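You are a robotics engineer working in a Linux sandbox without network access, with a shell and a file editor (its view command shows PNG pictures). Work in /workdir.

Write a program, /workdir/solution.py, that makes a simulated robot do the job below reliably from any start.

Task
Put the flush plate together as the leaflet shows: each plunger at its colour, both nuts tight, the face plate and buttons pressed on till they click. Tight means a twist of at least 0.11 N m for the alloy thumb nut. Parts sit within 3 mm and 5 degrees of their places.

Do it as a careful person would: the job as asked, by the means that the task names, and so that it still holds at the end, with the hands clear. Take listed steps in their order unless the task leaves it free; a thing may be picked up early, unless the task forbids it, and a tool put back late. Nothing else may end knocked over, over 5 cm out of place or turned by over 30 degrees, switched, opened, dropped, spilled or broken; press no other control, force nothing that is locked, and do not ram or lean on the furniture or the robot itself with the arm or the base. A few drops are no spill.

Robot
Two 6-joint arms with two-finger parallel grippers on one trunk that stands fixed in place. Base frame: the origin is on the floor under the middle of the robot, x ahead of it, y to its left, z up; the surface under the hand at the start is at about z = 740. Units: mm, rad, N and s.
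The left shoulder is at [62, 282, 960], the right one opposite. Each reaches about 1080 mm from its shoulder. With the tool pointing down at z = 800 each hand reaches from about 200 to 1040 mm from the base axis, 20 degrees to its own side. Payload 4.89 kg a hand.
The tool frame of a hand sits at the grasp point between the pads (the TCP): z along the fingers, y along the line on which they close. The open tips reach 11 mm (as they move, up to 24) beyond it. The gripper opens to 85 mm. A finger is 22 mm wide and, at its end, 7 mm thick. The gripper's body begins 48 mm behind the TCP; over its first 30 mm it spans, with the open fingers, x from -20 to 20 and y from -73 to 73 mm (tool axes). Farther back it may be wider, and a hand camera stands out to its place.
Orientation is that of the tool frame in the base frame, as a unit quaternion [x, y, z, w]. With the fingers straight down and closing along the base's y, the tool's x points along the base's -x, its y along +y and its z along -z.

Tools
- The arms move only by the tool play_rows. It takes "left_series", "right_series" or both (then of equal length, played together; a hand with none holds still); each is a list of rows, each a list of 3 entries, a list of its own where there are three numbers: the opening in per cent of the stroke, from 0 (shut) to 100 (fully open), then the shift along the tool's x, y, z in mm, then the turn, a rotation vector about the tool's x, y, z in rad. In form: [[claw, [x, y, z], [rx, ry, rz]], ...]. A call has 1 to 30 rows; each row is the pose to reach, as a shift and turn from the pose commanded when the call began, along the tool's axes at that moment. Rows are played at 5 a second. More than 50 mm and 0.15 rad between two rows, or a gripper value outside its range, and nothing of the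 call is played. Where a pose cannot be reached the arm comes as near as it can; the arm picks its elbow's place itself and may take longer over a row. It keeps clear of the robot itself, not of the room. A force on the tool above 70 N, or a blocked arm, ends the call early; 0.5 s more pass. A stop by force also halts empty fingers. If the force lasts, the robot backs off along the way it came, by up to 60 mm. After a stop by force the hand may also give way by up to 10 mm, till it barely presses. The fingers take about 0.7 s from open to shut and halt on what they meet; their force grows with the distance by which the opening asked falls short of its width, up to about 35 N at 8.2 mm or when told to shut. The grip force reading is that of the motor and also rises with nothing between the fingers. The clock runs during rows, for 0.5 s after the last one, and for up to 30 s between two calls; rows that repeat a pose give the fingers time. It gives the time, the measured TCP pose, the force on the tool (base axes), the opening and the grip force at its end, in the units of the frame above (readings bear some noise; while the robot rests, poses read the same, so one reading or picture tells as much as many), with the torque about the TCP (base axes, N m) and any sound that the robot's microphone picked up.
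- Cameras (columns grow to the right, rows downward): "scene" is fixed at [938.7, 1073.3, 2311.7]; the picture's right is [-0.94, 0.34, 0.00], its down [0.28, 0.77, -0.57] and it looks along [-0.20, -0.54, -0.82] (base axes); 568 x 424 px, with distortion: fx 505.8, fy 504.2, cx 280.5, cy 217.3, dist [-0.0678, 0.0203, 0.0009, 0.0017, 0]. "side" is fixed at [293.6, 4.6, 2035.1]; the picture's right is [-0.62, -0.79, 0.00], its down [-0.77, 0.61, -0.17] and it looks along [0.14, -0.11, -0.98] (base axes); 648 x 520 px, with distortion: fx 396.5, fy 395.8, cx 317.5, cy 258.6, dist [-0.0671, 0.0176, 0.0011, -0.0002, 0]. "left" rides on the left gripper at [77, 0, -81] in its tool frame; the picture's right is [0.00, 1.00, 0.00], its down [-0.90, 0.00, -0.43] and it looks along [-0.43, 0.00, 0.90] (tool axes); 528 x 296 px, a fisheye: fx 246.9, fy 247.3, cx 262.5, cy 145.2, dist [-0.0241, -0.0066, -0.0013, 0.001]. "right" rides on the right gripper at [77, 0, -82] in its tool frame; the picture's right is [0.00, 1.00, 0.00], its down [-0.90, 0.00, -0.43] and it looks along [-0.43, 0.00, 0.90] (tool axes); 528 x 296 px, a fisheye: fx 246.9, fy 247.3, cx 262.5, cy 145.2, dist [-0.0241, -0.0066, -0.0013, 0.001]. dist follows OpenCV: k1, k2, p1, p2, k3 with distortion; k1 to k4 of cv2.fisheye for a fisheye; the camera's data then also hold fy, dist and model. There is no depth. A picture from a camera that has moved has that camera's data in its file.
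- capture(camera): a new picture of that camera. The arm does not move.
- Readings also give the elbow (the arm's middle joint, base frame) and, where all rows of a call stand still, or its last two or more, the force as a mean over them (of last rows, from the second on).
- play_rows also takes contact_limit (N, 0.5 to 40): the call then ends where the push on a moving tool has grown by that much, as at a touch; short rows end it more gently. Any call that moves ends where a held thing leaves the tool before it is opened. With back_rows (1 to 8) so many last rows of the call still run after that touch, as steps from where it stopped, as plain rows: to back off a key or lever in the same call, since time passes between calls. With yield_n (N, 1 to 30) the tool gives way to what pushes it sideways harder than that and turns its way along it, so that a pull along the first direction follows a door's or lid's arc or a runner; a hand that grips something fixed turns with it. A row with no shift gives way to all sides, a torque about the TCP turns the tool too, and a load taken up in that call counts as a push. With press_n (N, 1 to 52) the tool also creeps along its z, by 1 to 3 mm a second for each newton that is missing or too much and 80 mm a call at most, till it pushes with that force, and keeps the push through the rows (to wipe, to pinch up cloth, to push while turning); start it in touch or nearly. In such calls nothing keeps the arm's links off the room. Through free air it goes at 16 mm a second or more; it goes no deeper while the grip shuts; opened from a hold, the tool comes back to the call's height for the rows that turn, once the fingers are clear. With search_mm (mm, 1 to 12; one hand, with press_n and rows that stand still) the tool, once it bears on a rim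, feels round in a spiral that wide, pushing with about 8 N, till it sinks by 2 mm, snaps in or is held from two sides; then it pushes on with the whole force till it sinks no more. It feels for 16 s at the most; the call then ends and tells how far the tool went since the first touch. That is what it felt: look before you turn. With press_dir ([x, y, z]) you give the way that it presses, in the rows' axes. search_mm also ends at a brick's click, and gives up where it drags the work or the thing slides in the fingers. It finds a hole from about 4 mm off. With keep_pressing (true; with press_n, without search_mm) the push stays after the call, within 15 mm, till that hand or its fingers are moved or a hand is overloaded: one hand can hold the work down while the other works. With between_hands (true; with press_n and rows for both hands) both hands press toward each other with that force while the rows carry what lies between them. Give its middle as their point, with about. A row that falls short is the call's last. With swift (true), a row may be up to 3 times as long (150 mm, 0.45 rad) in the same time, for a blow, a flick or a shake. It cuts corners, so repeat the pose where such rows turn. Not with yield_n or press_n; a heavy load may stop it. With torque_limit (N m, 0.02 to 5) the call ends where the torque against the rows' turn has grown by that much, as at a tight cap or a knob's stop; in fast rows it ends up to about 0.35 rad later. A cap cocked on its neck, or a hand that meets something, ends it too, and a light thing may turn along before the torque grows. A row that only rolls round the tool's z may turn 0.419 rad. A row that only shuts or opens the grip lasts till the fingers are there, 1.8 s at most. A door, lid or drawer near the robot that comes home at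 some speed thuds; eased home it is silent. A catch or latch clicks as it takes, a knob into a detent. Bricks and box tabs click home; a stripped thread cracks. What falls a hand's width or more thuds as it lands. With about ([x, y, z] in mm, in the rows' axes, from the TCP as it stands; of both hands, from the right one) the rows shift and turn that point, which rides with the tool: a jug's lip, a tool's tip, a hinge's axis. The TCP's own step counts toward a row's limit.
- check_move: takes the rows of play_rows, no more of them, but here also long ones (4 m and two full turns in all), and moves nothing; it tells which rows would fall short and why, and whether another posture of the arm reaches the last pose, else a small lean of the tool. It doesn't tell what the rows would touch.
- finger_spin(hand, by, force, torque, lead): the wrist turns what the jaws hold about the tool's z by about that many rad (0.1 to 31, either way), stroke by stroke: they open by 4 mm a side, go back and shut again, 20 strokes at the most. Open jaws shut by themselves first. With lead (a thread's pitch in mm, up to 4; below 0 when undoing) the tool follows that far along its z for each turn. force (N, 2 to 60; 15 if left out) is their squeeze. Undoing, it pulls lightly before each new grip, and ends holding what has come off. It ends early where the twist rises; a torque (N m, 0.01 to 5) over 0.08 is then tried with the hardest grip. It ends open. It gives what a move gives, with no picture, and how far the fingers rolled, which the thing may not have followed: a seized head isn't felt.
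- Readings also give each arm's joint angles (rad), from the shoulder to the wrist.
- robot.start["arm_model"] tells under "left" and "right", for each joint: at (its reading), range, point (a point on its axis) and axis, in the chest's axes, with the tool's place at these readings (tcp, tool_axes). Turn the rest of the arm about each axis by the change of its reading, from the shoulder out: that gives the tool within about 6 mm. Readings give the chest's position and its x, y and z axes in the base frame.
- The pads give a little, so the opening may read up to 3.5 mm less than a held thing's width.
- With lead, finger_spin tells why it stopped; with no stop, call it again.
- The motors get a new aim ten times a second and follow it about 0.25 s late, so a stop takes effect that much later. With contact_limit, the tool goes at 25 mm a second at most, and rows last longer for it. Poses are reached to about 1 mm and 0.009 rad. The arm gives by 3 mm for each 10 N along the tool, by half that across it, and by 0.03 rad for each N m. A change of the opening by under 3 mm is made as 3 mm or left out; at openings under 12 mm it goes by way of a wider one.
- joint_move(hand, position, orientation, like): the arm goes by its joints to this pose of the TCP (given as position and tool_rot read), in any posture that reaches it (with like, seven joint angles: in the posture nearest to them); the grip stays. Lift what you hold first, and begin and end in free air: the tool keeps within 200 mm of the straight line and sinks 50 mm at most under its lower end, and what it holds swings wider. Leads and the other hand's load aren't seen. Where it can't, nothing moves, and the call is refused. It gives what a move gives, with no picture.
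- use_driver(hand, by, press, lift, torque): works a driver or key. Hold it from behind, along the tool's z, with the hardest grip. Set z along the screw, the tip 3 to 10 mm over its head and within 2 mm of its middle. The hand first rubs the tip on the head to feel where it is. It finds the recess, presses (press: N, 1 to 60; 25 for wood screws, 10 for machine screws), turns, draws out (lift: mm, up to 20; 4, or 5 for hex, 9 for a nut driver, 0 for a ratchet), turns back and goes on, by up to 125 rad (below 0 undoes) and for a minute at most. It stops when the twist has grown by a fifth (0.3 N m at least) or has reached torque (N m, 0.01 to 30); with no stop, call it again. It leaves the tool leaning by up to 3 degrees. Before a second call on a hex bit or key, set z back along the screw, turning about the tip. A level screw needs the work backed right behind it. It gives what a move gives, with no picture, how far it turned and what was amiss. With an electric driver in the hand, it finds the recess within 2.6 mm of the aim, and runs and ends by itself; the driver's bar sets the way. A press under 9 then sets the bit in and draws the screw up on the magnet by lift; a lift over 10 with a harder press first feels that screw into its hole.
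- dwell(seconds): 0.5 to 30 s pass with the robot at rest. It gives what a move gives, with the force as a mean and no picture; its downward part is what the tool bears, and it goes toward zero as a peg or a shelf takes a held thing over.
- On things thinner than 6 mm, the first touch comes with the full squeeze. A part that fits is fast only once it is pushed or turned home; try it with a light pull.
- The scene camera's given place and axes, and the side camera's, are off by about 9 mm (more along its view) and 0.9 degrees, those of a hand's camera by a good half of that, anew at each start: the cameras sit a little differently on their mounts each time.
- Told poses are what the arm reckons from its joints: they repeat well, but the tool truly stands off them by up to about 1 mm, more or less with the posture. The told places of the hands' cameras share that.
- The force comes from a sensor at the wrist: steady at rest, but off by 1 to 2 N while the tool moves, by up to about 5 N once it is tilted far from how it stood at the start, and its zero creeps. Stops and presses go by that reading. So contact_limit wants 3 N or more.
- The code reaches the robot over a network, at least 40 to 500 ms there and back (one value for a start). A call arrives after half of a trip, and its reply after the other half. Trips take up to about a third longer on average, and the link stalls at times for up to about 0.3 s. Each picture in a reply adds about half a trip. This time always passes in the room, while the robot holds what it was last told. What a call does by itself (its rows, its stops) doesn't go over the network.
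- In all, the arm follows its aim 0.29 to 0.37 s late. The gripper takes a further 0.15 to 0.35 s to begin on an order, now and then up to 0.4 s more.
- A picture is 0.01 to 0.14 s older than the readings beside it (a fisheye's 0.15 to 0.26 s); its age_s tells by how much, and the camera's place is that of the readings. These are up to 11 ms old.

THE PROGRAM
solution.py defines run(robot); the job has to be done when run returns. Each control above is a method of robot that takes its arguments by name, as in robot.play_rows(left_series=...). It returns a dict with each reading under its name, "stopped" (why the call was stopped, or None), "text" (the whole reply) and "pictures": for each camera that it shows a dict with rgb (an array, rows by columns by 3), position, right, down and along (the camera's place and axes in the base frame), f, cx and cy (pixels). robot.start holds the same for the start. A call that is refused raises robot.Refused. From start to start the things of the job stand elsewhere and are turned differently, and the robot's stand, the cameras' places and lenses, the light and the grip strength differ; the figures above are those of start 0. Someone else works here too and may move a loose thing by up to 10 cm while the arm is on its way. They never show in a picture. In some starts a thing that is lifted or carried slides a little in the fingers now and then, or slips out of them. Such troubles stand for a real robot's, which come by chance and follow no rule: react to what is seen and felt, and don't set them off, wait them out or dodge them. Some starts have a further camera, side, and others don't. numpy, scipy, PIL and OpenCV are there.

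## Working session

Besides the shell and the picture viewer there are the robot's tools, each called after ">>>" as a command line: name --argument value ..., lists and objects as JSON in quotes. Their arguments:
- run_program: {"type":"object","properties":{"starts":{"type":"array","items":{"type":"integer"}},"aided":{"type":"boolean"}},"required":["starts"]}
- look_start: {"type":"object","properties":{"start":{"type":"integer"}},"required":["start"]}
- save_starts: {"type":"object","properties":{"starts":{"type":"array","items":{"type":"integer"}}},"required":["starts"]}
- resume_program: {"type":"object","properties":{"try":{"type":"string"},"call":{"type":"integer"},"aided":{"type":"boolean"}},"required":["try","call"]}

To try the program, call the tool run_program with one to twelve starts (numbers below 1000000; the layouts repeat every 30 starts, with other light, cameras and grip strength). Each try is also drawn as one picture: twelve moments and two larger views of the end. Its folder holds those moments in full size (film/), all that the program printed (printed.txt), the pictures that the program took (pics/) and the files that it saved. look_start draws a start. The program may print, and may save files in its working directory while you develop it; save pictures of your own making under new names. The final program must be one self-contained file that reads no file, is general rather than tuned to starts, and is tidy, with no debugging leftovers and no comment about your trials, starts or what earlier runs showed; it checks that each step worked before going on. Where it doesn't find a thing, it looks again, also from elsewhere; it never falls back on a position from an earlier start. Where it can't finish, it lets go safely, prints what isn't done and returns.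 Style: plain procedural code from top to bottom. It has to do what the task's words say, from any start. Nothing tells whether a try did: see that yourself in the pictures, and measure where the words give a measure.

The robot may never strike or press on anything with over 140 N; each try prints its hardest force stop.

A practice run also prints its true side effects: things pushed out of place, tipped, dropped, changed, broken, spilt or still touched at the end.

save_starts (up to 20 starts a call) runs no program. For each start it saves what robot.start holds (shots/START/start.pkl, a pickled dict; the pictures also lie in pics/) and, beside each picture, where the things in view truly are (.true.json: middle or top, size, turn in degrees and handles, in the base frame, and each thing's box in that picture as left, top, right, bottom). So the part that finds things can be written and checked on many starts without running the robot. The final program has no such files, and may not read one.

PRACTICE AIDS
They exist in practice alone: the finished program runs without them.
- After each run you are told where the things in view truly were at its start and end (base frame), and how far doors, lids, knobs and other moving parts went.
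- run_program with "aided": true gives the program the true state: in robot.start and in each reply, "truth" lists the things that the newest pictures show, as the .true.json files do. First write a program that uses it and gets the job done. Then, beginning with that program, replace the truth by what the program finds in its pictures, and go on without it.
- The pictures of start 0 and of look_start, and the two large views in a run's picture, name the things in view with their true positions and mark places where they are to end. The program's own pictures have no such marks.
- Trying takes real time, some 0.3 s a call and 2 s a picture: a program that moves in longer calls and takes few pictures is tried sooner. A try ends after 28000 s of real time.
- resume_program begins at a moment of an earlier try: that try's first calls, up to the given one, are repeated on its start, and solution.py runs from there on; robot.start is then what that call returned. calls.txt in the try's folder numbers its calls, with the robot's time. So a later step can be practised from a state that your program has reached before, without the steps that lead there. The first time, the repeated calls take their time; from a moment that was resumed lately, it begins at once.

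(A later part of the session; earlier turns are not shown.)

```bash
cd /workdir && cat src/c_survey.py src/d_plan.py
```

```text
# ---------------------------------------------------------------- the table from above

CORNER = np.array([200.0, -720.0])
EXTENT = np.array([960, 1460])


def table_grid(height, spacing):
    x, y = np.indices((EXTENT / spacing).astype(int)) * spacing
    return np.dstack([x + CORNER[0], y + CORNER[1], np.full(x.shape, state["table"] + height)])


def from_above(views, pictures, height, spacing):
    """Blends pictures taken from the views into one map of a level plane; the sharper view counts more."""
    grid = table_grid(height, spacing)
    total, weights = 0.0, 0.0
    for view, picture in zip(views, pictures):
        places = pixels(view, grid)
        sight = eye(view)[0] - grid
        weight = sampled(view["clear"], places) * (sight[..., 2] / 300 * (9e4 / np.sum(sight ** 2, axis=2)) ** 1.5) ** 2
        total = total + weight * sampled(picture, places)
        weights = weights + weight
    return (total / (weights + 0.002)).astype(np.float32)


def colour_sign(view, kind):
    """How much each pixel has the colour of a kind of thing, from -1 to 1."""
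    red, green, blue = np.moveaxis(cv2.GaussianBlur(view["image"], (0, 0), 0.7) / view["wood"], 2, 0)
    bright = (red + green + blue) / 3
    cool = (blue - red) / (blue + red + 0.12)
    leafy = (green - np.maximum(red, blue)) / (green + 0.15)
    grey = (cool - 0.09) / 0.06
    signs = {"frame": lambda: np.minimum(grey, (0.66 - bright) / 0.12),
             "board": lambda: np.where((bright > 1.05) | (cool < -0.25), 0, np.minimum(grey, (bright - 0.35) / 0.2)),
             "plate": lambda: np.minimum(grey + 0.5, (bright - 1.0) / 0.15),
             "bar": lambda: (-cool - 0.16) / 0.1,
             "blue": lambda: (cool - 0.43) / 0.08,
             "green": lambda: (leafy - 0.12) / 0.06}
    return np.clip(signs[kind](), -1, 1).astype(np.float32)


def peaks(values, spacing, apart, count):
    """The highest points of a map, as value and place."""
    tops = np.argwhere((values == ndimage.maximum_filter(values, int(2 * apart / spacing) + 1)) & (values > 0))
    found = []
    for top in sorted(tops, key=lambda cell: -values[tuple(cell)])[:8 * count]:
        if all(length(CORNER + spacing * top - place) > apart for _, place in found):
            found.append((float(values[tuple(top)]), CORNER + spacing * top))
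    return found[:count]


def rectangles(views, kind, middle, count):
    """Level poses where a rectangle of the kind's size and colour stands out, the best first."""
    half_x, half_y, _, top = SHAPES[kind]["boxes"][0]
    spacing = 4.0
    sign = from_above(views, [colour_sign(view, kind) for view in views], middle + top, spacing)
    reach = int(np.hypot(half_x + 20, half_y + 20) / spacing)
    offsets = np.moveaxis(np.indices((2 * reach + 1,) * 2) - reach, 0, 2) * spacing
    angles = np.arange(0, np.pi, np.pi / 60)
    scores = []
    for angle in angles:
        beyond = np.max(np.abs(offsets @ yawed(angle)[:2, :2]) - [half_x, half_y], axis=2)
        inside, around = beyond < -1, (beyond > 2) & (beyond < 16)
        kernel = (inside / inside.sum() - around / around.sum()).astype(np.float32)
        scores.append(cv2.filter2D(sign, -1, kernel, borderType=cv2.BORDER_CONSTANT) / 2)
    best = np.argmax(scores, axis=0)
    return [(score, (np.array([*place, state["table"] + middle]),
                     yawed(angles[best[tuple(((place - CORNER) / spacing).astype(int))]])))
            for score, place in peaks(np.max(scores, axis=0), spacing, 100, count)]


def oddness(view, size):
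    """How far each pixel's colour is from all that runs on beyond it: high in spots, low along edges."""
    shrink = 9 / size
    image = cv2.resize(view["image"] / view["wood"], None, fx=shrink, fy=shrink, interpolation=cv2.INTER_AREA)
    image = np.log(image + 0.15).astype(np.float32)
    image += 1.5 * (image - image.mean(axis=2, keepdims=True))
    lines, columns = image.shape[:2]
    padded = cv2.copyMakeBorder(image, 20, 20, 20, 20, cv2.BORDER_REPLICATE)
    least = np.inf
    for angle in np.arange(32) * np.pi / 16:
        apart = [np.linalg.norm(image - cv2.getRectSubPix(padded, (columns, lines), (
            (columns + 39) / 2 + step * np.cos(angle), (lines + 39) / 2 + step * np.sin(angle))), axis=2)
            for step in (8, 12, 16)]
        least = np.minimum(least, sum(apart) / 3)
    return cv2.resize(np.clip(least - 0.04, 0, 0.3), view["clear"].shape[::-1])


def find_rectangle(views, kind, middles):
    """The best fit of the frame, bar or plate, tried both ways round and at each height, and its support."""
    found = [(0.0, None, 0.0)]
    for middle in middles:
        for score, (position, rotation) in rectangles(views, kind, middle, 2):
            for way in (0, np.pi) if score > 0.27 else ():
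                start = position, rotation @ yawed(way)
                pose = fit(views, SHAPES[kind], start, [6, 6, 4, 0, 0, 0.05], (5, 3, 2, 1.5))
                sure = support(views, SHAPES[kind], pose)
                dots = sum(colour_at(views, colour, placed(pose, [x, y, z]), 8)
                           for colour, (x, y, _, z, _) in DOTS.items() if kind == "frame")
                found.append((min(score, 0.7) + sure + 0.1 * dots, pose, sure))
    return max(found, key=lambda entry: entry[0])[1:]


def colour_at(views, colour, point, radius):
    """How much of a colour the views show about a point, from 0 to 1."""
    disc = point + block((-radius, radius), (-radius, radius), (0, 0), radius / 4)
    shares = [np.mean(sampled(colour_sign(view, colour), pixels(view, disc)[None]) > 0)
              for view in best_views(views, point, 3)]
    return min(1.0, 3 * max(shares, default=0.0))


def best_views(views, point, count):
    """The nearest of the views that show a point clearly."""
    about = point + block((-12, 12), (-12, 12), (0, 0), 6)
    shares = [(sampled(view["clear"], pixels(view, about)[None]).mean(), view) for view in views]
    return [view for _, view in sorted((entry for entry in shares if entry[0] > 0.3), key=lambda entry: (
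        entry[0] < 0.6, length(eye(entry[1])[0] - point)))][:count]


def find_leaflet(views):
    """The middle of the front edge of the leaflet, which leans behind the frame, before the wall."""
    white = from_above(views, [colour_sign(view, "plate") for view in views], 5, 4.0)
    x, y = (np.indices((41, 131)) - np.array([20, 65])[:, None, None]) * 4.0
    sheet, before = (x > 2) & (np.abs(y) < 210), (x < -2) & (x > -30) & (np.abs(y) < 210)
    beside = (x > 2) & (x < 40) & (np.abs(y) > 225)
    kernel = sheet / sheet.sum() - 0.7 * before / before.sum() - 0.3 * beside / beside.sum()
    score = cv2.filter2D(np.clip(white, -1, 0.3), -1, kernel.astype(np.float32))
    places = table_grid(0, 4.0)[..., :2]
    behind = places[..., 0] > state["frame"][0][0] + 60
    return places[behind][score[behind].argmax()]


# ---------------------------------------------------------------- what stands where

SMALL = ["spring", "nut", "holder"]
BUTTONS = ["large button", "small button"]
ROUND = {"spring": 13, "nut": 10, "holder": 14, "small button": 21, "large button": 29,
         "blue plunger": 23, "green plunger": 23}


def mounted():
    return [{"kind": kind, "pose": compose(state["frame"], seat)} for kind, seat in state["mounted"]]


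def is_mounted(kind):
    return any(kind == name for name, _ in state["mounted"])


def heights(things, margin=0, with_leaflet=True):
    """A map of the heights above the table in 1 mm cells, with the leaflet and the wall, all widened by a margin."""
    found = np.zeros(EXTENT, np.float32)
    if with_leaflet:
        front, middle = (state["leaflet"] - CORNER).astype(int)
        slope = np.clip(1.4 * (np.arange(EXTENT[0]) - front + 16), 0, 275)
        found[:, max(0, middle - 235):middle + 235] = slope[:, None]
        found[front + 185:] = 600
    solids = [cloud for thing in things for cloud in clouds(thing["kind"], thing["pose"])]
    for cloud in sorted(solids, key=lambda cloud: cloud[:, 2].max()):
        corners = cv2.convexHull(np.round(cloud[:, 1::-1] - CORNER[::-1]).astype(np.int32))
        cv2.fillConvexPoly(found, corners, float(cloud[:, 2].max() - state["table"]))
    return cv2.dilate(found, cv2.getStructuringElement(cv2.MORPH_ELLIPSE, (2 * margin + 1,) * 2))


def all_but(thing=None):
    frame = {"kind": "frame", "pose": state["frame"]}
    return [other for other in state["things"] if other is not thing] + [frame] + mounted()


def height_at(height_map, points):
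    cells = np.clip(points[..., :2] - CORNER + 0.5, 0, EXTENT - 1).astype(int)
    return state["table"] + height_map[cells[..., 0], cells[..., 1]]


def ground():
    """The heights of all that a small part may lie on."""
    return heights([thing for thing in all_but() if thing["kind"] not in ROUND], with_leaflet=False)


def examine(views, floor, place, kind, close):
    """The likeliest pose of a round part near a place, in any way that it may lie, and how sure that is."""
    shape, big = SHAPES[kind], "button" in kind
    under = height_at(floor, place + block((-1, 1), (-1, 1), (0, 0), 0.15)[:, :2] * (0.8 * ROUND[kind] + 4))
    span = 13 if close or "plunger" in kind else 8
    low = under.min() - 15 * (under.min() > state["table"] + 30)
    levels = np.linspace(low, under.max(), 3 + 2 * int((under.max() - low) / 16))[1::2]
    shifts = block((-span, span), (-span, span), (low - levels[0], levels[0] - low), 1.8 if close and not big else 2.6)
    most_tilt = 0 if kind == "holder" else np.pi / 2 if kind == "spring" or big else np.pi
    tries = []
    for axis in directions(np.pi / 14 if close else np.pi / 6, most_tilt):
        rotation = swing(UP, axis)
        starts = [(np.array([*place, level + standing_height(kind, rotation)]), rotation) for level in levels]
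        tries.append(max((best_shift(views, shape, start, shifts) for start in starts), key=lambda entry: entry[0]))
    tries = tries[:1] + sorted(tries[1:], key=lambda entry: -entry[0])[:7 if close else 2]
    poses = [fit(views, shape, pose, [3, 3, 3 if close else 1, 0.2, 0.2, 0]) for _, pose in tries]
    sure, pose = max(((support(views, shape, pose) - 0.03 * (tilt(pose) > 0.15), pose) for pose in poses),
                     key=lambda entry: entry[0])
    if tilt(pose) < (0.2 if under.max() - low < 2 else 0.07):
        pose = fit(views, shape, levelled(pose), [2, 2, 2, 0, 0, 0])
    return sure, pose


def classified(views, floor, place, kinds, close):
    """The thing at a place, with how well each of the kinds fits there."""
    fits = {kind: examine(views, floor, place, kind, close) for kind in kinds}
    kind = max(fits, key=lambda name: fits[name][0] - 0.14 * (name == "nut"))
    return {"kind": kind, "pose": fits[kind][1], "likeness": {name: entry[0] for name, entry in fits.items()}}


def blanked(view):
    """The view without the edges of the frame, the bar, the plate and what is mounted."""
    spots = [(x, y, radius, z, z) for x, y, radius, z, _ in DOTS.values()]
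    known = [placed(state["frame"], piece) for piece in pieces("frame")[1:] + drums(spots)]
    for thing in mounted() + [thing for thing in state["things"] if thing["kind"] in ("bar", "plate")]:
        shape = SHAPES[thing["kind"]]
        edges = [] if thing["kind"] in BUTTONS else drums(shape.get("cylinders", []))
        for half_x, half_y, _, top in shape.get("boxes", []):
            edges = walls(half_x + 1, half_y + 1, -top, top) + hoops(shape["circles"], -top)
        known += [placed(thing["pose"], piece) for piece in edges]
    return without(view, known)


def hands_for(point):
    """The hands that can reach down to a point, the nearer one first."""
    far = {hand: length((point - state["shoulder"][hand])[:2]) for hand in SIDE}
    return [hand for hand in sorted(SIDE, key=far.get) if 230 < far[hand] < 975]


def rings(views, height, radius):
    """A map of how well a ring of edges with none inside it fits, at each place of a level plane."""
    far = 2 * np.hypot(*(np.indices((41, 41)) - 20))
    on, inside = np.abs(far - radius) < 3, far < radius - 6
    edges = from_above(views, [view["edges"].max(axis=0) for view in views], height, 2.0)
    return cv2.filter2D(edges, -1, (on / on.sum() - inside / inside.sum()).astype(np.float32))


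def round_things(views):
    """Things that may be loose round parts, the surest first."""
    def spots(pictures, height, blur):
        return cv2.GaussianBlur(from_above(views, pictures, height, 2.0), (0, 0), blur)

    floor = ground()
    x, y, _ = np.moveaxis(table_grid(0, 2.0), 2, 0)
    open_table = (heights([])[::2, ::2] < 20) & (x < state["leaflet"][0] + 70) & (np.abs(y) < 640)
    open_table = cv2.erode(open_table.astype(np.uint8), np.ones((15, 15), np.uint8))
    high = floor[::2, ::2] > 30
    searches = [(spots([np.maximum(colour_sign(view, colour), 0) for view in views], 25, 3), 0.2, 6,
                 [colour + " plunger"]) for colour in DOTS]
    searches += [(np.where(high, rings(views, 74, ROUND[kind]), rings(views, 23, ROUND[kind])), 0.18, 6, BUTTONS)
                 for kind in BUTTONS]
    odd = [oddness(view, 14) for view in views]
    searches.append((np.where(high, spots(odd, 52, 2.5), spots(odd, 16, 2.5)), 0.12, 40, SMALL))
    found = []
    for values, least, count, kinds in searches:
        for value, place in peaks(values * open_table, 2.0, 18, count):
            point = np.array([*place, state["table"] + 16])
            taken = any(length(thing["pose"][0][:2] - place) < 15 for _, thing in found if "plunger" in thing["kind"])
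            showing = best_views(views, point, 3)
            if value > least and not taken and len(showing) > 1 and hands_for(point):
                thing = classified(showing, floor, place, kinds, False)
                thing["likeness"] = {kind: sure * min(1.0, value / (2 * least))
                                     for kind, sure in thing["likeness"].items()}
                if thing["likeness"][thing["kind"]] > (0.3 if kinds is BUTTONS else 0.2):
                    found.append((thing["likeness"][thing["kind"]] + (len(kinds) == 1), thing))
    things = []
    for _, thing in sorted(found, key=lambda entry: -entry[0]):
        if all(length(thing["pose"][0] - other["pose"][0]) > 4 + max(ROUND[thing["kind"]], ROUND[other["kind"]])
               for other in things):
            things.append(thing)
    return things


def take_stock(views):
    """Lists the boards and the loose parts that pictures from above show."""
    things = state["things"] = []
    for score, pose in rectangles(views, "board", 0, 2):
        if score > 0.38:
            things.append({"kind": "board", "likeness": {},
                           "pose": fit(views, SHAPES["board"], pose, [5, 5, 0, 0, 0, 0.04], (4, 2, 1.5))})
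    for kind, middles in (("plate", (13, 57)), ("bar", (11, 45))):
        pose = None if is_mounted(kind) else find_rectangle(views, kind, middles)[0]
        if pose:
            things.append({"kind": kind, "pose": pose, "likeness": {kind: 1.0}})
    things += round_things([with_edges(blanked(view), 0.8) for view in views])


# ---------------------------------------------------------------- planning grasps
# For each part: its width between the pads, the openings to take it and to let it go, where the finger tips go
# along its axis, where the pads may touch it, and the tilts at which it may be set down, with a price for each.
# From a small tilt it falls upright; a large one is a stop on the way.

def shaft(low, high):
    return np.outer(np.linspace(low, high, int(high - low)), UP)


STEM = {"width": 14.0, "take": 40, "leave": 26, "tips": 4.0, "touch": shaft(3, 23), "rests": {0: 0, 1.17: 1.5}}
FOOT = {"width": 12.0, "take": 38, "leave": 24, "touch": shaft(-23, -4), "rests": {}}
KNOB = {"tips": 2.5, "touch": shaft(-9, 9), "rests": {0: 0, 0.2: 0.5, 0.42: 1.5, np.pi / 2: 1.5}}
GRIPS = {
    "spring": {"width": 26.4, "take": 45, "leave": 38, "tips": -3.0, "touch": shaft(-12, 12),
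               "rests": {0: 0, 0.17: 0.5, 0.35: 1.5}},
    "blue plunger": STEM,
    "green plunger": STEM,
    "nut": {"width": 19.6, "take": 35, "leave": 30, "tips": -3.0, "touch": shaft(-5.5, 5.5),
            "rests": {0: 0, 0.25: 0.3, 0.5: 0.9, 1.7: 1.0, 1.85: 1.5}},
    "large button": {"width": 58.0, "take": 74, "leave": 68, **KNOB},
    "small button": {"width": 41.6, "take": 58, "leave": 52, **KNOB},
    "bar": {"width": 32.0, "take": 50, "leave": 44, "tips": -2.2},
    "plate": {"width": 37.6, "take": 60, "leave": 46, "tips": -3.5},
}
BY_THE_ENDS = {"spring": {"width": 26.0, "take": 44, "leave": 38, "touch": ring(0, 0, 12, 0)[0][::2], "rests": {}},
               "nut": {"width": 11.0, "take": 28, "leave": 22, "touch": ring(0, 0, 7, 0)[0], "rests": {}}}
MOST_LEAN = 0.97


def hand_points(grasp):
    """In the tool frame: points where the fingers sweep as they shut, and coarser ones on the rest of the hand."""
    tip, outer = tip_depth(grasp["width"]), grasp["take"] / 2
    finger = np.concatenate([block((-11, 11), (grasp["width"] / 2, outer + 7.5), (tip - 15, tip), 5.5),
                             block((-7.5, 7.5), (outer + 7.5, outer + 13.5), (tip - 36, tip - 5), 8)])
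    links = block((-20, 20), (0, outer + 28), (-66, tip - 39), 20)
    return (np.concatenate([finger, finger * [1, -1, 1]]),
            np.concatenate([links, links * [1, -1, 1], block((-55, 40), (-40, 40), (-170, -72), 26),
                            block((45, 100), (-17, 17), (-112, -74), 24)]))


def neighbours(thing, least):
    """All other things, save the round ones that were seen less surely than so."""
    return [other for other in all_but(thing)
            if other["kind"] not in ROUND or max(other.get("likeness", {}).values(), default=1) >= least]


def obstacles(things, tight):
    """Height maps for the fingers, for what is merely close to them and for the rest of the hand."""
    return [heights(things, margin) for margin in (1, 6, 3 if tight else 12)]


def narrowed(grasp, tight):
    return {**grasp, "take": grasp["width"] + 7} if tight else grasp


def hand_room(maps, points, positions, rotation):
    """The least gap under the hand at tool positions, and the share of the fingers that comes close to things."""
    fingers, body = (positions[..., None, :] + part @ rotation.T for part in points)
    return (np.minimum(room(maps[0], fingers), room(maps[2], body) - 3),
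            np.mean(fingers[..., 2] < height_at(maps[1], fingers) + 1, axis=-1))


def room(height_map, cloud):
    """The least gap between a cloud of points and what is under it."""
    return np.min(cloud[..., 2] - height_at(height_map, cloud), axis=-1)


def arm_fits(hand, pose, height_map, spare=1.0):
    wrists = posture(hand, pose)["wrists"][:, None] + block((-50, 50), (-50, 50), (-62, -62), 50)
    return reachable(hand, pose, spare) and room(height_map, wrists.reshape(-1, 3)) > 20


def straight_grasps(hand, thing, others, tight):
    """Grasps along an upright part's axis, the cheapest first."""
    kind, pose = thing["kind"], thing["pose"]
    grasp = narrowed(GRIPS[kind], tight)
    points, maps = hand_points(grasp), obstacles(others, tight)
    headings = {"bar": [0, np.pi], "plate": [-np.pi / 2, np.pi / 2]}.get(kind, np.arange(24) * np.pi / 12)
    shifts = {"bar": 6 * np.arange(-14, 15) if tight else 12 * np.arange(-2, 3), "plate": [3.9]}.get(kind, [0])
    outward = unit(np.cross(pose[0] - state["shoulder"][hand], UP))
    found = []
    for heading, shift, lean, lift in product(headings, shifts, [0] if kind in ROUND else [0, 0.06, 0.12], [0, 1, 2]):
        rotation = turn(lean * outward) @ pose[1] @ yawed(heading) @ DOWN
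        tips = placed(pose, [shift, 0, grasp["tips"] + lift + 15 * lean])
        tool = tips - tip_depth(grasp["width"]) * rotation[:, 2], rotation
        gap, crowding = hand_room(maps, points, *tool)
        if gap > 0.8 and arm_fits(hand, tool, maps[2]):
            price = 30 * lean + lift + abs(shift) / 25 + 20 * crowding + 0.3 * abs(posture(hand, tool)["roll"])
            found.append({"price": price, "tool": tool, "grasp": grasp, "ending": swing(pose[1][:, 2], UP) @ rotation})
    return sorted(found, key=lambda plan: plan["price"])


def pad_cover(kind, grasp, middles, attitude):
    """How many millimetres of a part lie on the pads, for places of its middle in the tool frame."""
    def inside(offsets):
        points = middles[:, None] + offsets
        return np.minimum(11 - np.abs(points[..., 0]), 18 - np.abs(points[..., 2] - tip_depth(grasp["width"]) + 18))

    covered = np.clip(inside(grasp["touch"] @ attitude.T) / 3.5, 0, 1).sum(axis=1)
    collar = np.outer(np.linspace(-14, 14, 15), np.cross(attitude[:, 2], [0, 1, 0]))
    return covered * (inside(collar).max(axis=1) < -3) if "plunger" in kind else covered


def leaning_grasps(hand, thing, others, tight):
    """Grasps of a round part however it lies, each with the tool's attitude to set it down in, the cheapest first."""
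    kind, (middle, attitude) = thing["kind"], thing["pose"]
    maps, axis = obstacles(others, tight), attitude[:, 2]
    ways = [(GRIPS[kind], way * unit(np.cross(UP, axis))) for way in (1, -1)]
    if abs(axis[2]) > 0.998:
        ways = [(GRIPS[kind], yawed(k * np.pi / 6)[:, 1]) for k in range(12)]
    elif "plunger" in kind:
        ways += [(FOOT, closing) for _, closing in ways]
    elif abs(axis[2]) < 0.2 and kind in BY_THE_ENDS:
        ways += [(BY_THE_ENDS[kind], way * unit(axis * [1, 1, 0])) for way in (1, -1)]
    found = []
    for grasp, closing in ways:
        grasp = narrowed(grasp, tight)
        points, tip = hand_points(grasp), tip_depth(grasp["width"])
        places = block((-24, 24), (0, 0), (tip - 16, tip + 20), 1.5)[::2]
        now = np.arctan2(np.cross(UP, axis) @ closing, axis[2])
        changes = {wrapped(way * rest - now): price for rest, price in grasp["rests"].items()
                   for way in (1, -1) if rest == 0 or rest < abs(now) - 0.15}
        changes.setdefault(0, 12.0 if thing.get("moved") else 3.0)
        for lean in np.linspace(-MOST_LEAN, MOST_LEAN, 3 if axis[2] > 0.998 else 23):
            rotation = turn(lean * closing) @ np.c_[np.cross(UP, closing), closing, -UP]
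            covered = pad_cover(kind, grasp, places, rotation.T @ attitude)
            middles, covered = places[covered > 2.5], covered[covered > 2.5]
            gap, crowding = hand_room(maps, points, middle - middles @ rotation.T, rotation)
            prices = 8 / covered + 0.01 * np.abs(middles[:, 0]) + price_of_gap(gap + 0.4) + 8 * crowding
            for change, price in changes.items():
                if abs(lean + change) <= MOST_LEAN and len(middles):
                    righting = turn(change * closing)
                    up = (righting @ rotation)[2]
                    lowest = np.min(np.concatenate(points) @ up)
                    gap = standing_height(kind, righting @ attitude) + lowest - middles @ up
                    total = prices + price_of_gap(gap) + price + lean ** 2 + (lean + change) ** 2
                    tool = middle - rotation @ middles[total.argmin()], rotation
                    if np.isfinite(total.min()) and arm_fits(hand, tool, maps[2]):
                        found.append({"price": total.min(), "tool": tool, "grasp": grasp,
                                      "ending": righting @ rotation})
    return sorted(found, key=lambda plan: plan["price"])


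def price_of_gap(gap):
    return np.where(gap > 1.2, 0.3 * np.maximum(3.5 - gap, 0), np.inf)


def overlap(height_map, cloud, shifts):
    """The share of a cloud of points that lies within or under things, after each of the shifts."""
    return np.mean(cloud[:, 2] + 2.5 < height_at(height_map, cloud + shifts[:, None]), axis=1)


def way_out(thing):
    """The least shift that gets a part out from under what is mounted, if a small one does."""
    shifts = np.array(sorted(block((-6, 6), (-6, 6), (0, 0), 1.01)[::2], key=length))
    cloud = np.concatenate(clouds(thing["kind"], thing["pose"]))
    near = heights(mounted(), 2) - 3
    return shifts[np.argmax(overlap(near, cloud, shifts) == 0)]


def fingers_behind(hand, thing, shift, before, after):
    """Ways to dip the shut fingers in behind a part and push it by a shift, each with its price."""
    middle, cloud = thing["pose"][0], np.concatenate(clouds(thing["kind"], thing["pose"]))
    way, across, tip = unit(shift), unit(np.cross(UP, shift)), tip_depth(0)
    line = cloud[np.abs((cloud - middle) @ across) < 9]
    line = line[line @ way < np.min(line @ way) + 12]
    rear, backs = middle + np.min((line - middle) @ way) * way, np.arange(1.0, 15)
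    fingers, body = hand_points({"width": 0, "take": 0})
    points = np.concatenate([fingers, block((-11, 11), (-7, 7), (tip - 12, tip), 2)]), body
    found = []
    for lean, roll in [(0, np.pi / 2), (0, -np.pi / 2), *product((0, 0.35, 0.6, 0.8, -0.85), (0, np.pi))]:
        rotation = turn(lean * across) @ np.c_[-way, across, -UP] @ yawed(roll)
        tips = points[0] @ rotation.T
        lowest = tips[tips[:, 2] < tips[:, 2].min() + 0.1].mean(axis=0)
        places = rear - np.outer(backs, way) - lowest
        places[:, 2] += 1 - hand_room(before, points, places, rotation)[0]
        places[:, 2] = np.maximum(places[:, 2], line[:, 2].min() + 2 - lowest[2])
        depths = np.minimum(line[:, 2].max() - places[:, 2] - lowest[2], 5)
        for k in [k for k in np.argsort(-depths - 0.02 * backs) if depths[k] > max(-2.5, depths.max() - 1.5)][::3]:
            ahead = tips[tips[:, 2] < lowest[2] + max(depths[k], 2)] + places[k]
            push, tool = shift + ((rear - ahead) @ way).min() * way, (places[k], rotation)
            path = places[k] + np.outer(np.linspace(0, 1, 8), push)
            if hand_room(after, points, path, rotation)[0].min() > -0.5 and arm_fits(hand, tool, after[2]):
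                found.append({"price": abs(lean) + 5 - depths[k], "tool": tool, "push": push})
                break
    return found


def is_new(tool, tried):
    misses = [compose(inverse(other), tool) for other in tried]
    return all(length(shift) > 6 or length(turn_vector(rotation)) > 0.3 for shift, rotation in misses)


def push_plan(hand, thing, tried):
    """For a part with no room round it: a shift, if possible one after which it can be grasped, and how to push it."""
    kind, pose, others = thing["kind"], thing["pose"], neighbours(thing, 0.5)
    cloud, count = np.concatenate(clouds(kind, pose)), 16 if kind in ROUND else 4
    shifts = np.array([yawed(2 * np.pi * k / count) @ unit(pose[1][:, 0] * [1, 1, 0]) * far
                       for k in range(count) for far in (9, 13, 20, 30, 45, 65)])
    solid, before, after = heights(others), obstacles(others + [thing], True), obstacles(others, True)
    blocked = np.max([overlap(solid, cloud, share * shifts) for share in np.linspace(0.04, 1, 25)], axis=0)
    blocked = np.maximum(blocked - overlap(solid, cloud, np.zeros((1, 3))), 0)
    crowded = sum(overlap(heights(others, margin), cloud, shifts) for margin in (6, 14, 24))
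    prices = crowded + 30 * blocked + np.linalg.norm(shifts, axis=1) / 500
    found = [{**plan, "price": plan["price"] + 2 * prices[k], "shift": shifts[k]}
             for k in np.argsort(prices)[:60] if blocked[k] < 0.05
             for plan in fingers_behind(hand, thing, shifts[k], before, after) if is_new(plan["tool"], tried)]
    found.sort(key=lambda plan: plan["price"])
    for plan in found[:10 if kind in ROUND else 80]:
        moved = {"kind": kind, "pose": (pose[0] + plan["shift"] - 3 * unit(plan["shift"]), pose[1])}
        if (leaning_grasps if kind in ROUND else straight_grasps)(hand, moved, others, True):
            return plan
    return found[0] if found else None


def free_place(hand, rotation):
    """A tool pose, leaning like the given one, that sets the held part down on a level, free spot."""
    held = state["held"]
    kind, points, usual = held["kind"], hand_points(held["grasp"]), state["hand for"][held["kind"]]
    attitude = rotation @ held["pose"][1]
    others, window = heights(all_but()), np.ones((57, 57), np.uint8)
    highest, lowest = cv2.dilate(others, window if kind in ROUND else window[:21, :21]), cv2.erode(others, window)
    maps = [heights(all_but(), margin) for margin in (10, 10, 22)]
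    spots = block((450, 780), (-480, 480), (0, 0), 15)[::2]
    for spot in sorted(spots, key=lambda spot: abs(length((spot - measured(hand)[0])[:2]) - 40)):
        level = float(height_at(highest, spot))
        found = []
        if level <= min(height_at(lowest, spot), state["table"] + 10):
            for heading in np.arange(16) * np.pi / 8:
                there = spot + (level + standing_height(kind, attitude)) * UP, yawed(heading) @ attitude
                under, tool = np.concatenate(clouds(kind, there)), compose(there, inverse(held["pose"]))
                arm = posture(hand, tool)
                if (height_at(highest, under).max() <= level and (kind in ROUND or 0.35 < abs(arm["roll"]) < 2.7)
                        and hand_room(maps, points, *tool)[0] > -3.5 and arm_fits(hand, tool, maps[2], 30)
                        and reachable(usual, upright_tool(usual, spot + (level + 100) * UP), 20)):
                    found.append((abs(abs(arm["roll"]) - 0.8) + arm["sideways"] - arm["wrists"][:, 2].min() / 50, tool))
        if found:
            return min(found, key=lambda entry: entry[0])[1]
    return held["taken at"]
```

```bash
cd /workdir && cat src/e_moves.py
```

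```text
# ---------------------------------------------------------------- looking about

def take_over(hand):
    """Gets the other hand out of the way."""
    for other in SIDE:
        if other != hand:
            park(other)


def views_from_above(hand):
    """Four pictures of the hand's half of the table, from other places at each survey."""
    take_over(hand)
    state["opening"][hand] = STROKE
    rotation = DOWN @ turn([0, 0.26, 0])
    shift = [(0, 0, 0), (-40, 30, -30), (30, -30, -20)][state["surveys"] % 3]
    views = []
    for x, y in ((480, 460), (750, 460), (750, 170), (480, 170)):
        camera = np.array([x, SIDE[hand] * y, state["table"] + 390]) + shift
        travel(hand, within_reach(hand, (camera - rotation @ [77, 0, -81], rotation)), 260)
        views.append(past_fingers(look(hand)))
    return views


def calibrate(hand):
    """Finds how the hand's camera truly sits, from pictures of the frame taken all round it."""
    take_over(hand)
    views = []
    for distance, roll, lean in ((190, -1.9, 0), (260, -1, -0.3), (190, 0, 0.35), (170, 0, -0.3), (190, 1, 0.35),
                                 (190, 1.9, 0)):
        travel(hand, aiming(hand, state["frame"][0] + 10 * UP, distance, roll, lean), 100)
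        views.append(look(hand))
    views = [views[k] for k in (2, 3, 1, 4, 0, 5)]
    told, chance, found = state["mount"][hand], np.random.default_rng(0), []
    while len(found) < 10 and all(entry[0] < 0.64 for entry in found):
        stray = chance.normal(0, 4, (2, 3)) * bool(found)
        state["mount"][hand], pose = (told[0] + stray[0], told[1]), (state["frame"][0] + stray[1], state["frame"][1])
        for count, reaches in ((2, (16, 12, 9, 6)), (4, (12, 9, 6, 4)), (6, (9, 6, 4, 3)), (6, (2, 1.5, 1.5))):
            used = [past_fingers(view, int(reaches[0] / 2 + 1)) for view in views[:count]]
            pose = fit(used, SHAPES["frame"], at_height(pose, state["table"]), [8, 8, 0.3, 0, 0, 0.04], reaches, True)
        found.append((support(used, SHAPES["frame"], pose), at_height(pose, state["table"]), state["mount"][hand]))
    sure, pose, mount = max(found, key=lambda entry: entry[0])
    if sure > 0.5:
        state["frame"] = pose
    state["mount"][hand] = mount if sure > 0.5 else told
    return sure > 0.5


def past_mounted(view):
    """The view without the fingers, the held part and the mounted parts that hide the frame or the plate."""
    things = [thing for thing in mounted() if thing["kind"] in BUTTONS or not is_mounted("plate")]
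    hidden = [cloud for thing in things for cloud in clouds(thing["kind"], thing["pose"])]
    if state["held"]:
        hidden += clouds(state["held"]["kind"], compose(view["tool"], state["held"]["pose"]))
    return without(past_fingers(view), hidden)


def fix_frame(views, reaches=(4, 3, 2, 1.5, 1.5)):
    """Corrects where the frame stands, by its own edges or by the plate on it; False if it isn't there."""
    kind, seat = ("plate", SEATS["plate"][0]) if is_mounted("plate") else ("frame", (np.zeros(3), np.eye(3)))
    views = [past_mounted(view) for view in views]
    pose = fit(views, SHAPES[kind], compose(state["frame"], seat), [3, 3, 0, 0, 0, 0.03], reaches)
    seen = support(views, SHAPES[kind], pose) > 0.45
    if seen:
        state["frame"] = compose(pose, inverse(seat))
    return seen


def find_frame(views):
    """Finds the frame anew, or the plate on it, if the views don't show it where it was."""
    if state["frame"] is None or not fix_frame(views):
        kind, z = ("plate", SEATS["plate"][0][0][2]) if is_mounted("plate") else ("frame", 0)
        pose, sure = find_rectangle(views, kind, [z])
        if pose and (state["frame"] is None or sure > 0.4):
            state["frame"] = at_height(pose, state["table"])
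    return state["frame"] is not None


def survey():
    state.update(surveys=state["surveys"] + 1, stale=False)
    views = [view for hand in SIDE for view in views_from_above(hand)]
    find_frame(views)
    take_stock(views)


def close_views(hand, middle, height, rolls):
    """Pictures of a place with the hand right over it, rolled in turn, so that the camera goes round it."""
    take_over(hand)
    state["opening"][hand] = STROKE
    others = heights(all_but())
    for radius, above in ((75, 25), (110, -55)):
        around = middle + block((-radius, radius), (-radius, radius), (0, 0), 5)
        height = max(height, height_at(others, around).max() - state["table"] + above)
    views = []
    for roll in rolls[::1 if posture(hand, measured(hand))["roll"] < 0 else -1]:
        pose = within_reach(hand, upright_tool(hand, [*middle[:2], state["table"] + height], roll))
        travel(hand, pose, height if views else 100)
        views.append(look(hand))
        if state["reading"]["stopped"]:
            break
    return views


def hand_at(thing):
    """The hand that usually takes this kind of part, or the other one if only that gets there."""
    usual = state["hand for"].get(thing["kind"])
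    near = hands_for(thing["pose"][0])
    return usual if usual in near or not near else near[0]


def like_underside(views, kind, pose):
    """Above 0 if the face that a pose has below shows the wide hole of an underside, below 0 if it doesn't."""
    wide, other, bias = (3.8, 2.4, 0.25) if kind == "nut" else (8.8, 14.0, -0.25)
    z = SHAPES[kind]["cylinders"][0][3]
    views = [view for view in views if unit(placed(inverse(pose), eye(view)[0]) - z * UP)[2] < -0.26]
    if not views:
        return 0.0
    wide, other = (support(views, {"circles": [(0, 0, radius, z, -1)]}, pose) for radius in (wide, other))
    return wide - other + bias


def tell_way_up(views, thing, top):
    """Tells the top of a nut or a button from its underside. On its edge it keeps the way up that was known."""
    position, rotation = thing["pose"]
    ways, on_edge = [thing["pose"], (position, rotation @ DOWN)], abs(rotation[2, 2]) < 0.5
    if on_edge and thing.get("known") and abs(rotation[:, 2] @ top) > 0.5:
        thing["pose"] = max(ways, key=lambda pose: pose[1][:, 2] @ top)
    else:
        thing.update(pose=max(ways, key=lambda pose: like_underside(views, thing["kind"], pose)), known=not on_edge)


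def fit_flat_part(views, kind, pose):
    """Fits the bar or the plate, from tilted poses as well if it doesn't lie where it was thought to."""
    starts = [(raised(pose, lift), [4, 4, 4, 0.05, 0.05, 0.03], (8, 5)) for lift in (-3, 0, 3)]
    starts += [(compose(pose, (lift * UP, turn([roll, pitch, 0]))), [9, 9, 9, 0.2, 0.1, 0.06], (16, 12, 8, 5))
               for lift, roll, pitch in product((0, -14, 14), (0, -0.3, 0.3), (0, -0.2, 0.2))]
    starts += [(compose(pose, (np.array([0, aside, lift]), turn([roll, 0, 0]))), [9, 9, 9, 0.2, 0.1, 0.06], (12, 8, 5))
               for roll, aside, lift in product((-0.7, 0.7, -1.2, 1.2), (0, -8, 8), (0, 10)) if kind == "bar"]
    found = []
    for start, slack, reaches in starts:
        if len(found) < 3 or max(sure for sure, _ in found) < 0.62:
            pose = fit(views, SHAPES[kind], start, slack, (*reaches, 3, 2, 1.5, 1.5))
            found.append((support(views, SHAPES[kind], pose), pose))
    return max(found, key=lambda entry: entry[0])


def inspect(thing, wanted):
    """Looks at a thing from near by, and corrects what it is and how it lies."""
    hand, (middle, attitude) = hand_at({**thing, "kind": wanted}), thing["pose"]
    thing["inspected"] = True
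    if wanted in ROUND:
        views = [blanked(past_fingers(view)) for view in close_views(hand, middle, 82, [-1.9, 0, 1.9])]
        views = [with_edges(view, 2.0 if wanted in BUTTONS else 1.2) for view in views]
        for board in state["things"]:
            if board["kind"] == "board":
                board["pose"] = fit(views, SHAPES["board"], board["pose"], [1, 1, 0, 0, 0, 0.005])
        kinds = next((group for group in (SMALL, BUTTONS) if wanted in group), [wanted])
        thing.update(classified(views, ground(), middle[:2], kinds, True))
        if thing["kind"] in ("nut", *BUTTONS):
            tell_way_up(views, thing, attitude[:, 2])
    else:
        height = max(130, middle[2] - state["table"] + 110)
        views = [past_fingers(view) for view in close_views(hand, middle, height, [-1.5, 0, 1.5])]
        sure, pose = fit_flat_part(views, wanted, thing["pose"])
        thing.update(pose=levelled(pose) if tilt(pose) < 0.02 else pose, likeness={wanted: sure - 0.1})


def search_near(kind, point):
    """Searches round a place from near by, and lists what looks most like a round part of this kind."""
    views = close_views(hand_at({"kind": kind, "pose": (point, DOWN)}), point, 110, [-1.9, 0, 1.9])
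    views, floor = [with_edges(blanked(past_fingers(view)), 1.0) for view in views], ground()
    places = point[:2] + block((-48, 48), (-48, 48), (0, 0), 16.1)[::2, :2]
    sure, pose = max((examine(views, floor, place, kind, False) for place in places), key=lambda entry: entry[0])
    state["things"] = [thing for thing in state["things"]
                       if kind not in thing["likeness"] or length(thing["pose"][0] - pose[0]) > 15]
    state["things"].append({"kind": kind, "pose": pose, "likeness": {kind: sure}})


def near_frame(thing):
    return np.all(np.abs(placed(inverse(state["frame"]), thing["pose"][0])[:2]) < [150, 110])


def locate(kind):
    """A loose part of this kind, seen from near by; as long as there is none, it is searched for anew.

    One that may have fallen into the frame comes first, as it could be in the way of the other."""
    def promise(thing):
        fallen = kind in state["lost"] and near_frame(thing) and not thing.get("inspected")
        return 3 * thing["likeness"][kind] - 2 * max(thing["likeness"].values()) + 1.5 * fallen

    for search in range(6):
        misses = 0
        for thing in sorted((thing for thing in state["things"] if kind in thing["likeness"]), key=promise)[::-1][:6]:
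            inspect(thing, kind)
            if max(thing["likeness"].values()) < 0.35:
                state["things"] = [other for other in state["things"] if other is not thing]
                misses += 1
            elif thing["kind"] == kind:
                return thing
            if misses > search:
                break
        if search % 3 == 0 and kind in ROUND and kind in state["lost"]:
            search_near(kind, state["lost"][kind])
        else:
            survey()
    return None


# ---------------------------------------------------------------- picking up and setting down

def lower(hand, goal, beyond, limit=4.0, step=2.0):
    """Goes straight down to a little beyond the goal, or till it touches; tells how far above the goal it ended."""
    start = at_height(goal, measured(hand)[0][2] - step)
    play(hand, [start] + poses_between(hand, start, raised(goal, -beyond), step), contact_limit=limit)
    return measured(hand)[0][2] - goal[0][2]


def rise(hand, height, step=12.0):
    move(hand, within_reach(hand, raised(measured(hand), height)), step=step)


def lose(hand, kind):
    state["lost"][kind] = measured(hand)[0]
    state.update(held=None, stale=True)


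def holding(hand):
    """Whether the part is still between the fingers."""
    held = state["held"]
    if held and abs(width(hand) - held["grasp"]["width"]) > 4:
        lose(hand, held["kind"])
        grip(hand, held["grasp"]["leave"])
    return bool(state["held"])


def pick(hand, thing, plan):
    """Takes a part as planned, after a last look that it is still there."""
    kind, tool, grasp = thing["kind"], plan["tool"], plan["grasp"]
    top = np.concatenate(clouds(kind, thing["pose"]))[:, 2].max()
    state["opening"][hand] = grasp["take"]
    above = max(top + 10 - placed(tool, hand_points(grasp)[0])[:, 2].min(), 10)
    if not travel(hand, within_reach(hand, raised(tool, above))):
        return False
    view = past_fingers(look(hand))
    seen = fit([view], SHAPES[kind], thing["pose"], [0.7, 0.7, 0.3, 0, 0, 0.005])
    if support([view], SHAPES[kind], seen) < 0.28 or length(seen[0] - thing["pose"][0]) > 2.5:
        return False
    if lower(hand, tool, 0, step=3.0) < 3:
        held = compose(inverse(measured(hand)), thing["pose"])
        grip(hand, 0)
        if abs(width(hand) - grasp["width"]) < 2.5:
            state["held"] = {"kind": kind, "hand": hand, "grasp": grasp, "pose": squared(kind, held),
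                             "taken at": measured(hand), "known": thing.get("known")}
            state["things"] = [other for other in state["things"] if other is not thing]
            if "plunger" in kind and tilt(thing["pose"]) < 0.3:
                state["things"].append({"kind": "holder", "pose": raised(levelled(thing["pose"]), -12), "likeness": {}})
            aside = way_out(thing)
            if aside.any():
                move(hand, (measured(hand)[0] + aside, measured(hand)[1]), step=3.0)
            rise(hand, 30)
            return holding(hand)
        grip(hand, grasp["take"])
    rise(hand, above)
    return False


def squared(kind, held):
    """A part's pose in the tool frame once the pads have centred and aligned it; a round one's y is the tool's."""
    position, rotation = held
    if kind in ROUND and abs(rotation[1, 2]) < 0.5:
        axis = unit(rotation[:, 2] * [1, 0, 1])
        rotation = np.c_[np.cross([0, 1, 0], axis), [0, 1, 0], axis]
    across = rotation[:, np.abs(rotation[1]).argmax()]
    rotation = swing(across, [0, np.sign(across[1]), 0]) @ rotation
    return position * [1, 0, 1] - 3.9 * (kind == "plate") * rotation[:, 0], rotation


def let_go(hand, opening):
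    grip(hand, opening)
    state["held"] = None
    rise(hand, 35)


def carry(hand, goal):
    """Carries the held part to a pose; a long one is first drawn back, clear of the leaflet, and then turned."""
    here = measured(hand)[0]
    long = state["held"]["kind"] not in ROUND and here[0] > goal[0][0] + 20
    arrived = travel(hand, goal, CARRY, [goal[0][0], here[1]] if long else None)
    return holding(hand) and arrived


def set_down(hand, rotation):
    """Sets the held part down on a free spot, with the tool leaning so."""
    held = state["held"]
    tool = free_place(hand, rotation)
    carry(hand, within_reach(hand, raised(tool, 18)))
    if holding(hand):
        lower(hand, tool, 6, limit=3.0)
        pose = compose(measured(hand), held["pose"])
        state["things"].append({"kind": held["kind"], "pose": pose, "likeness": {held["kind"]: 1.0},
                                "known": held["known"], "moved": True})
        let_go(hand, held["grasp"]["width"] + 16)
```

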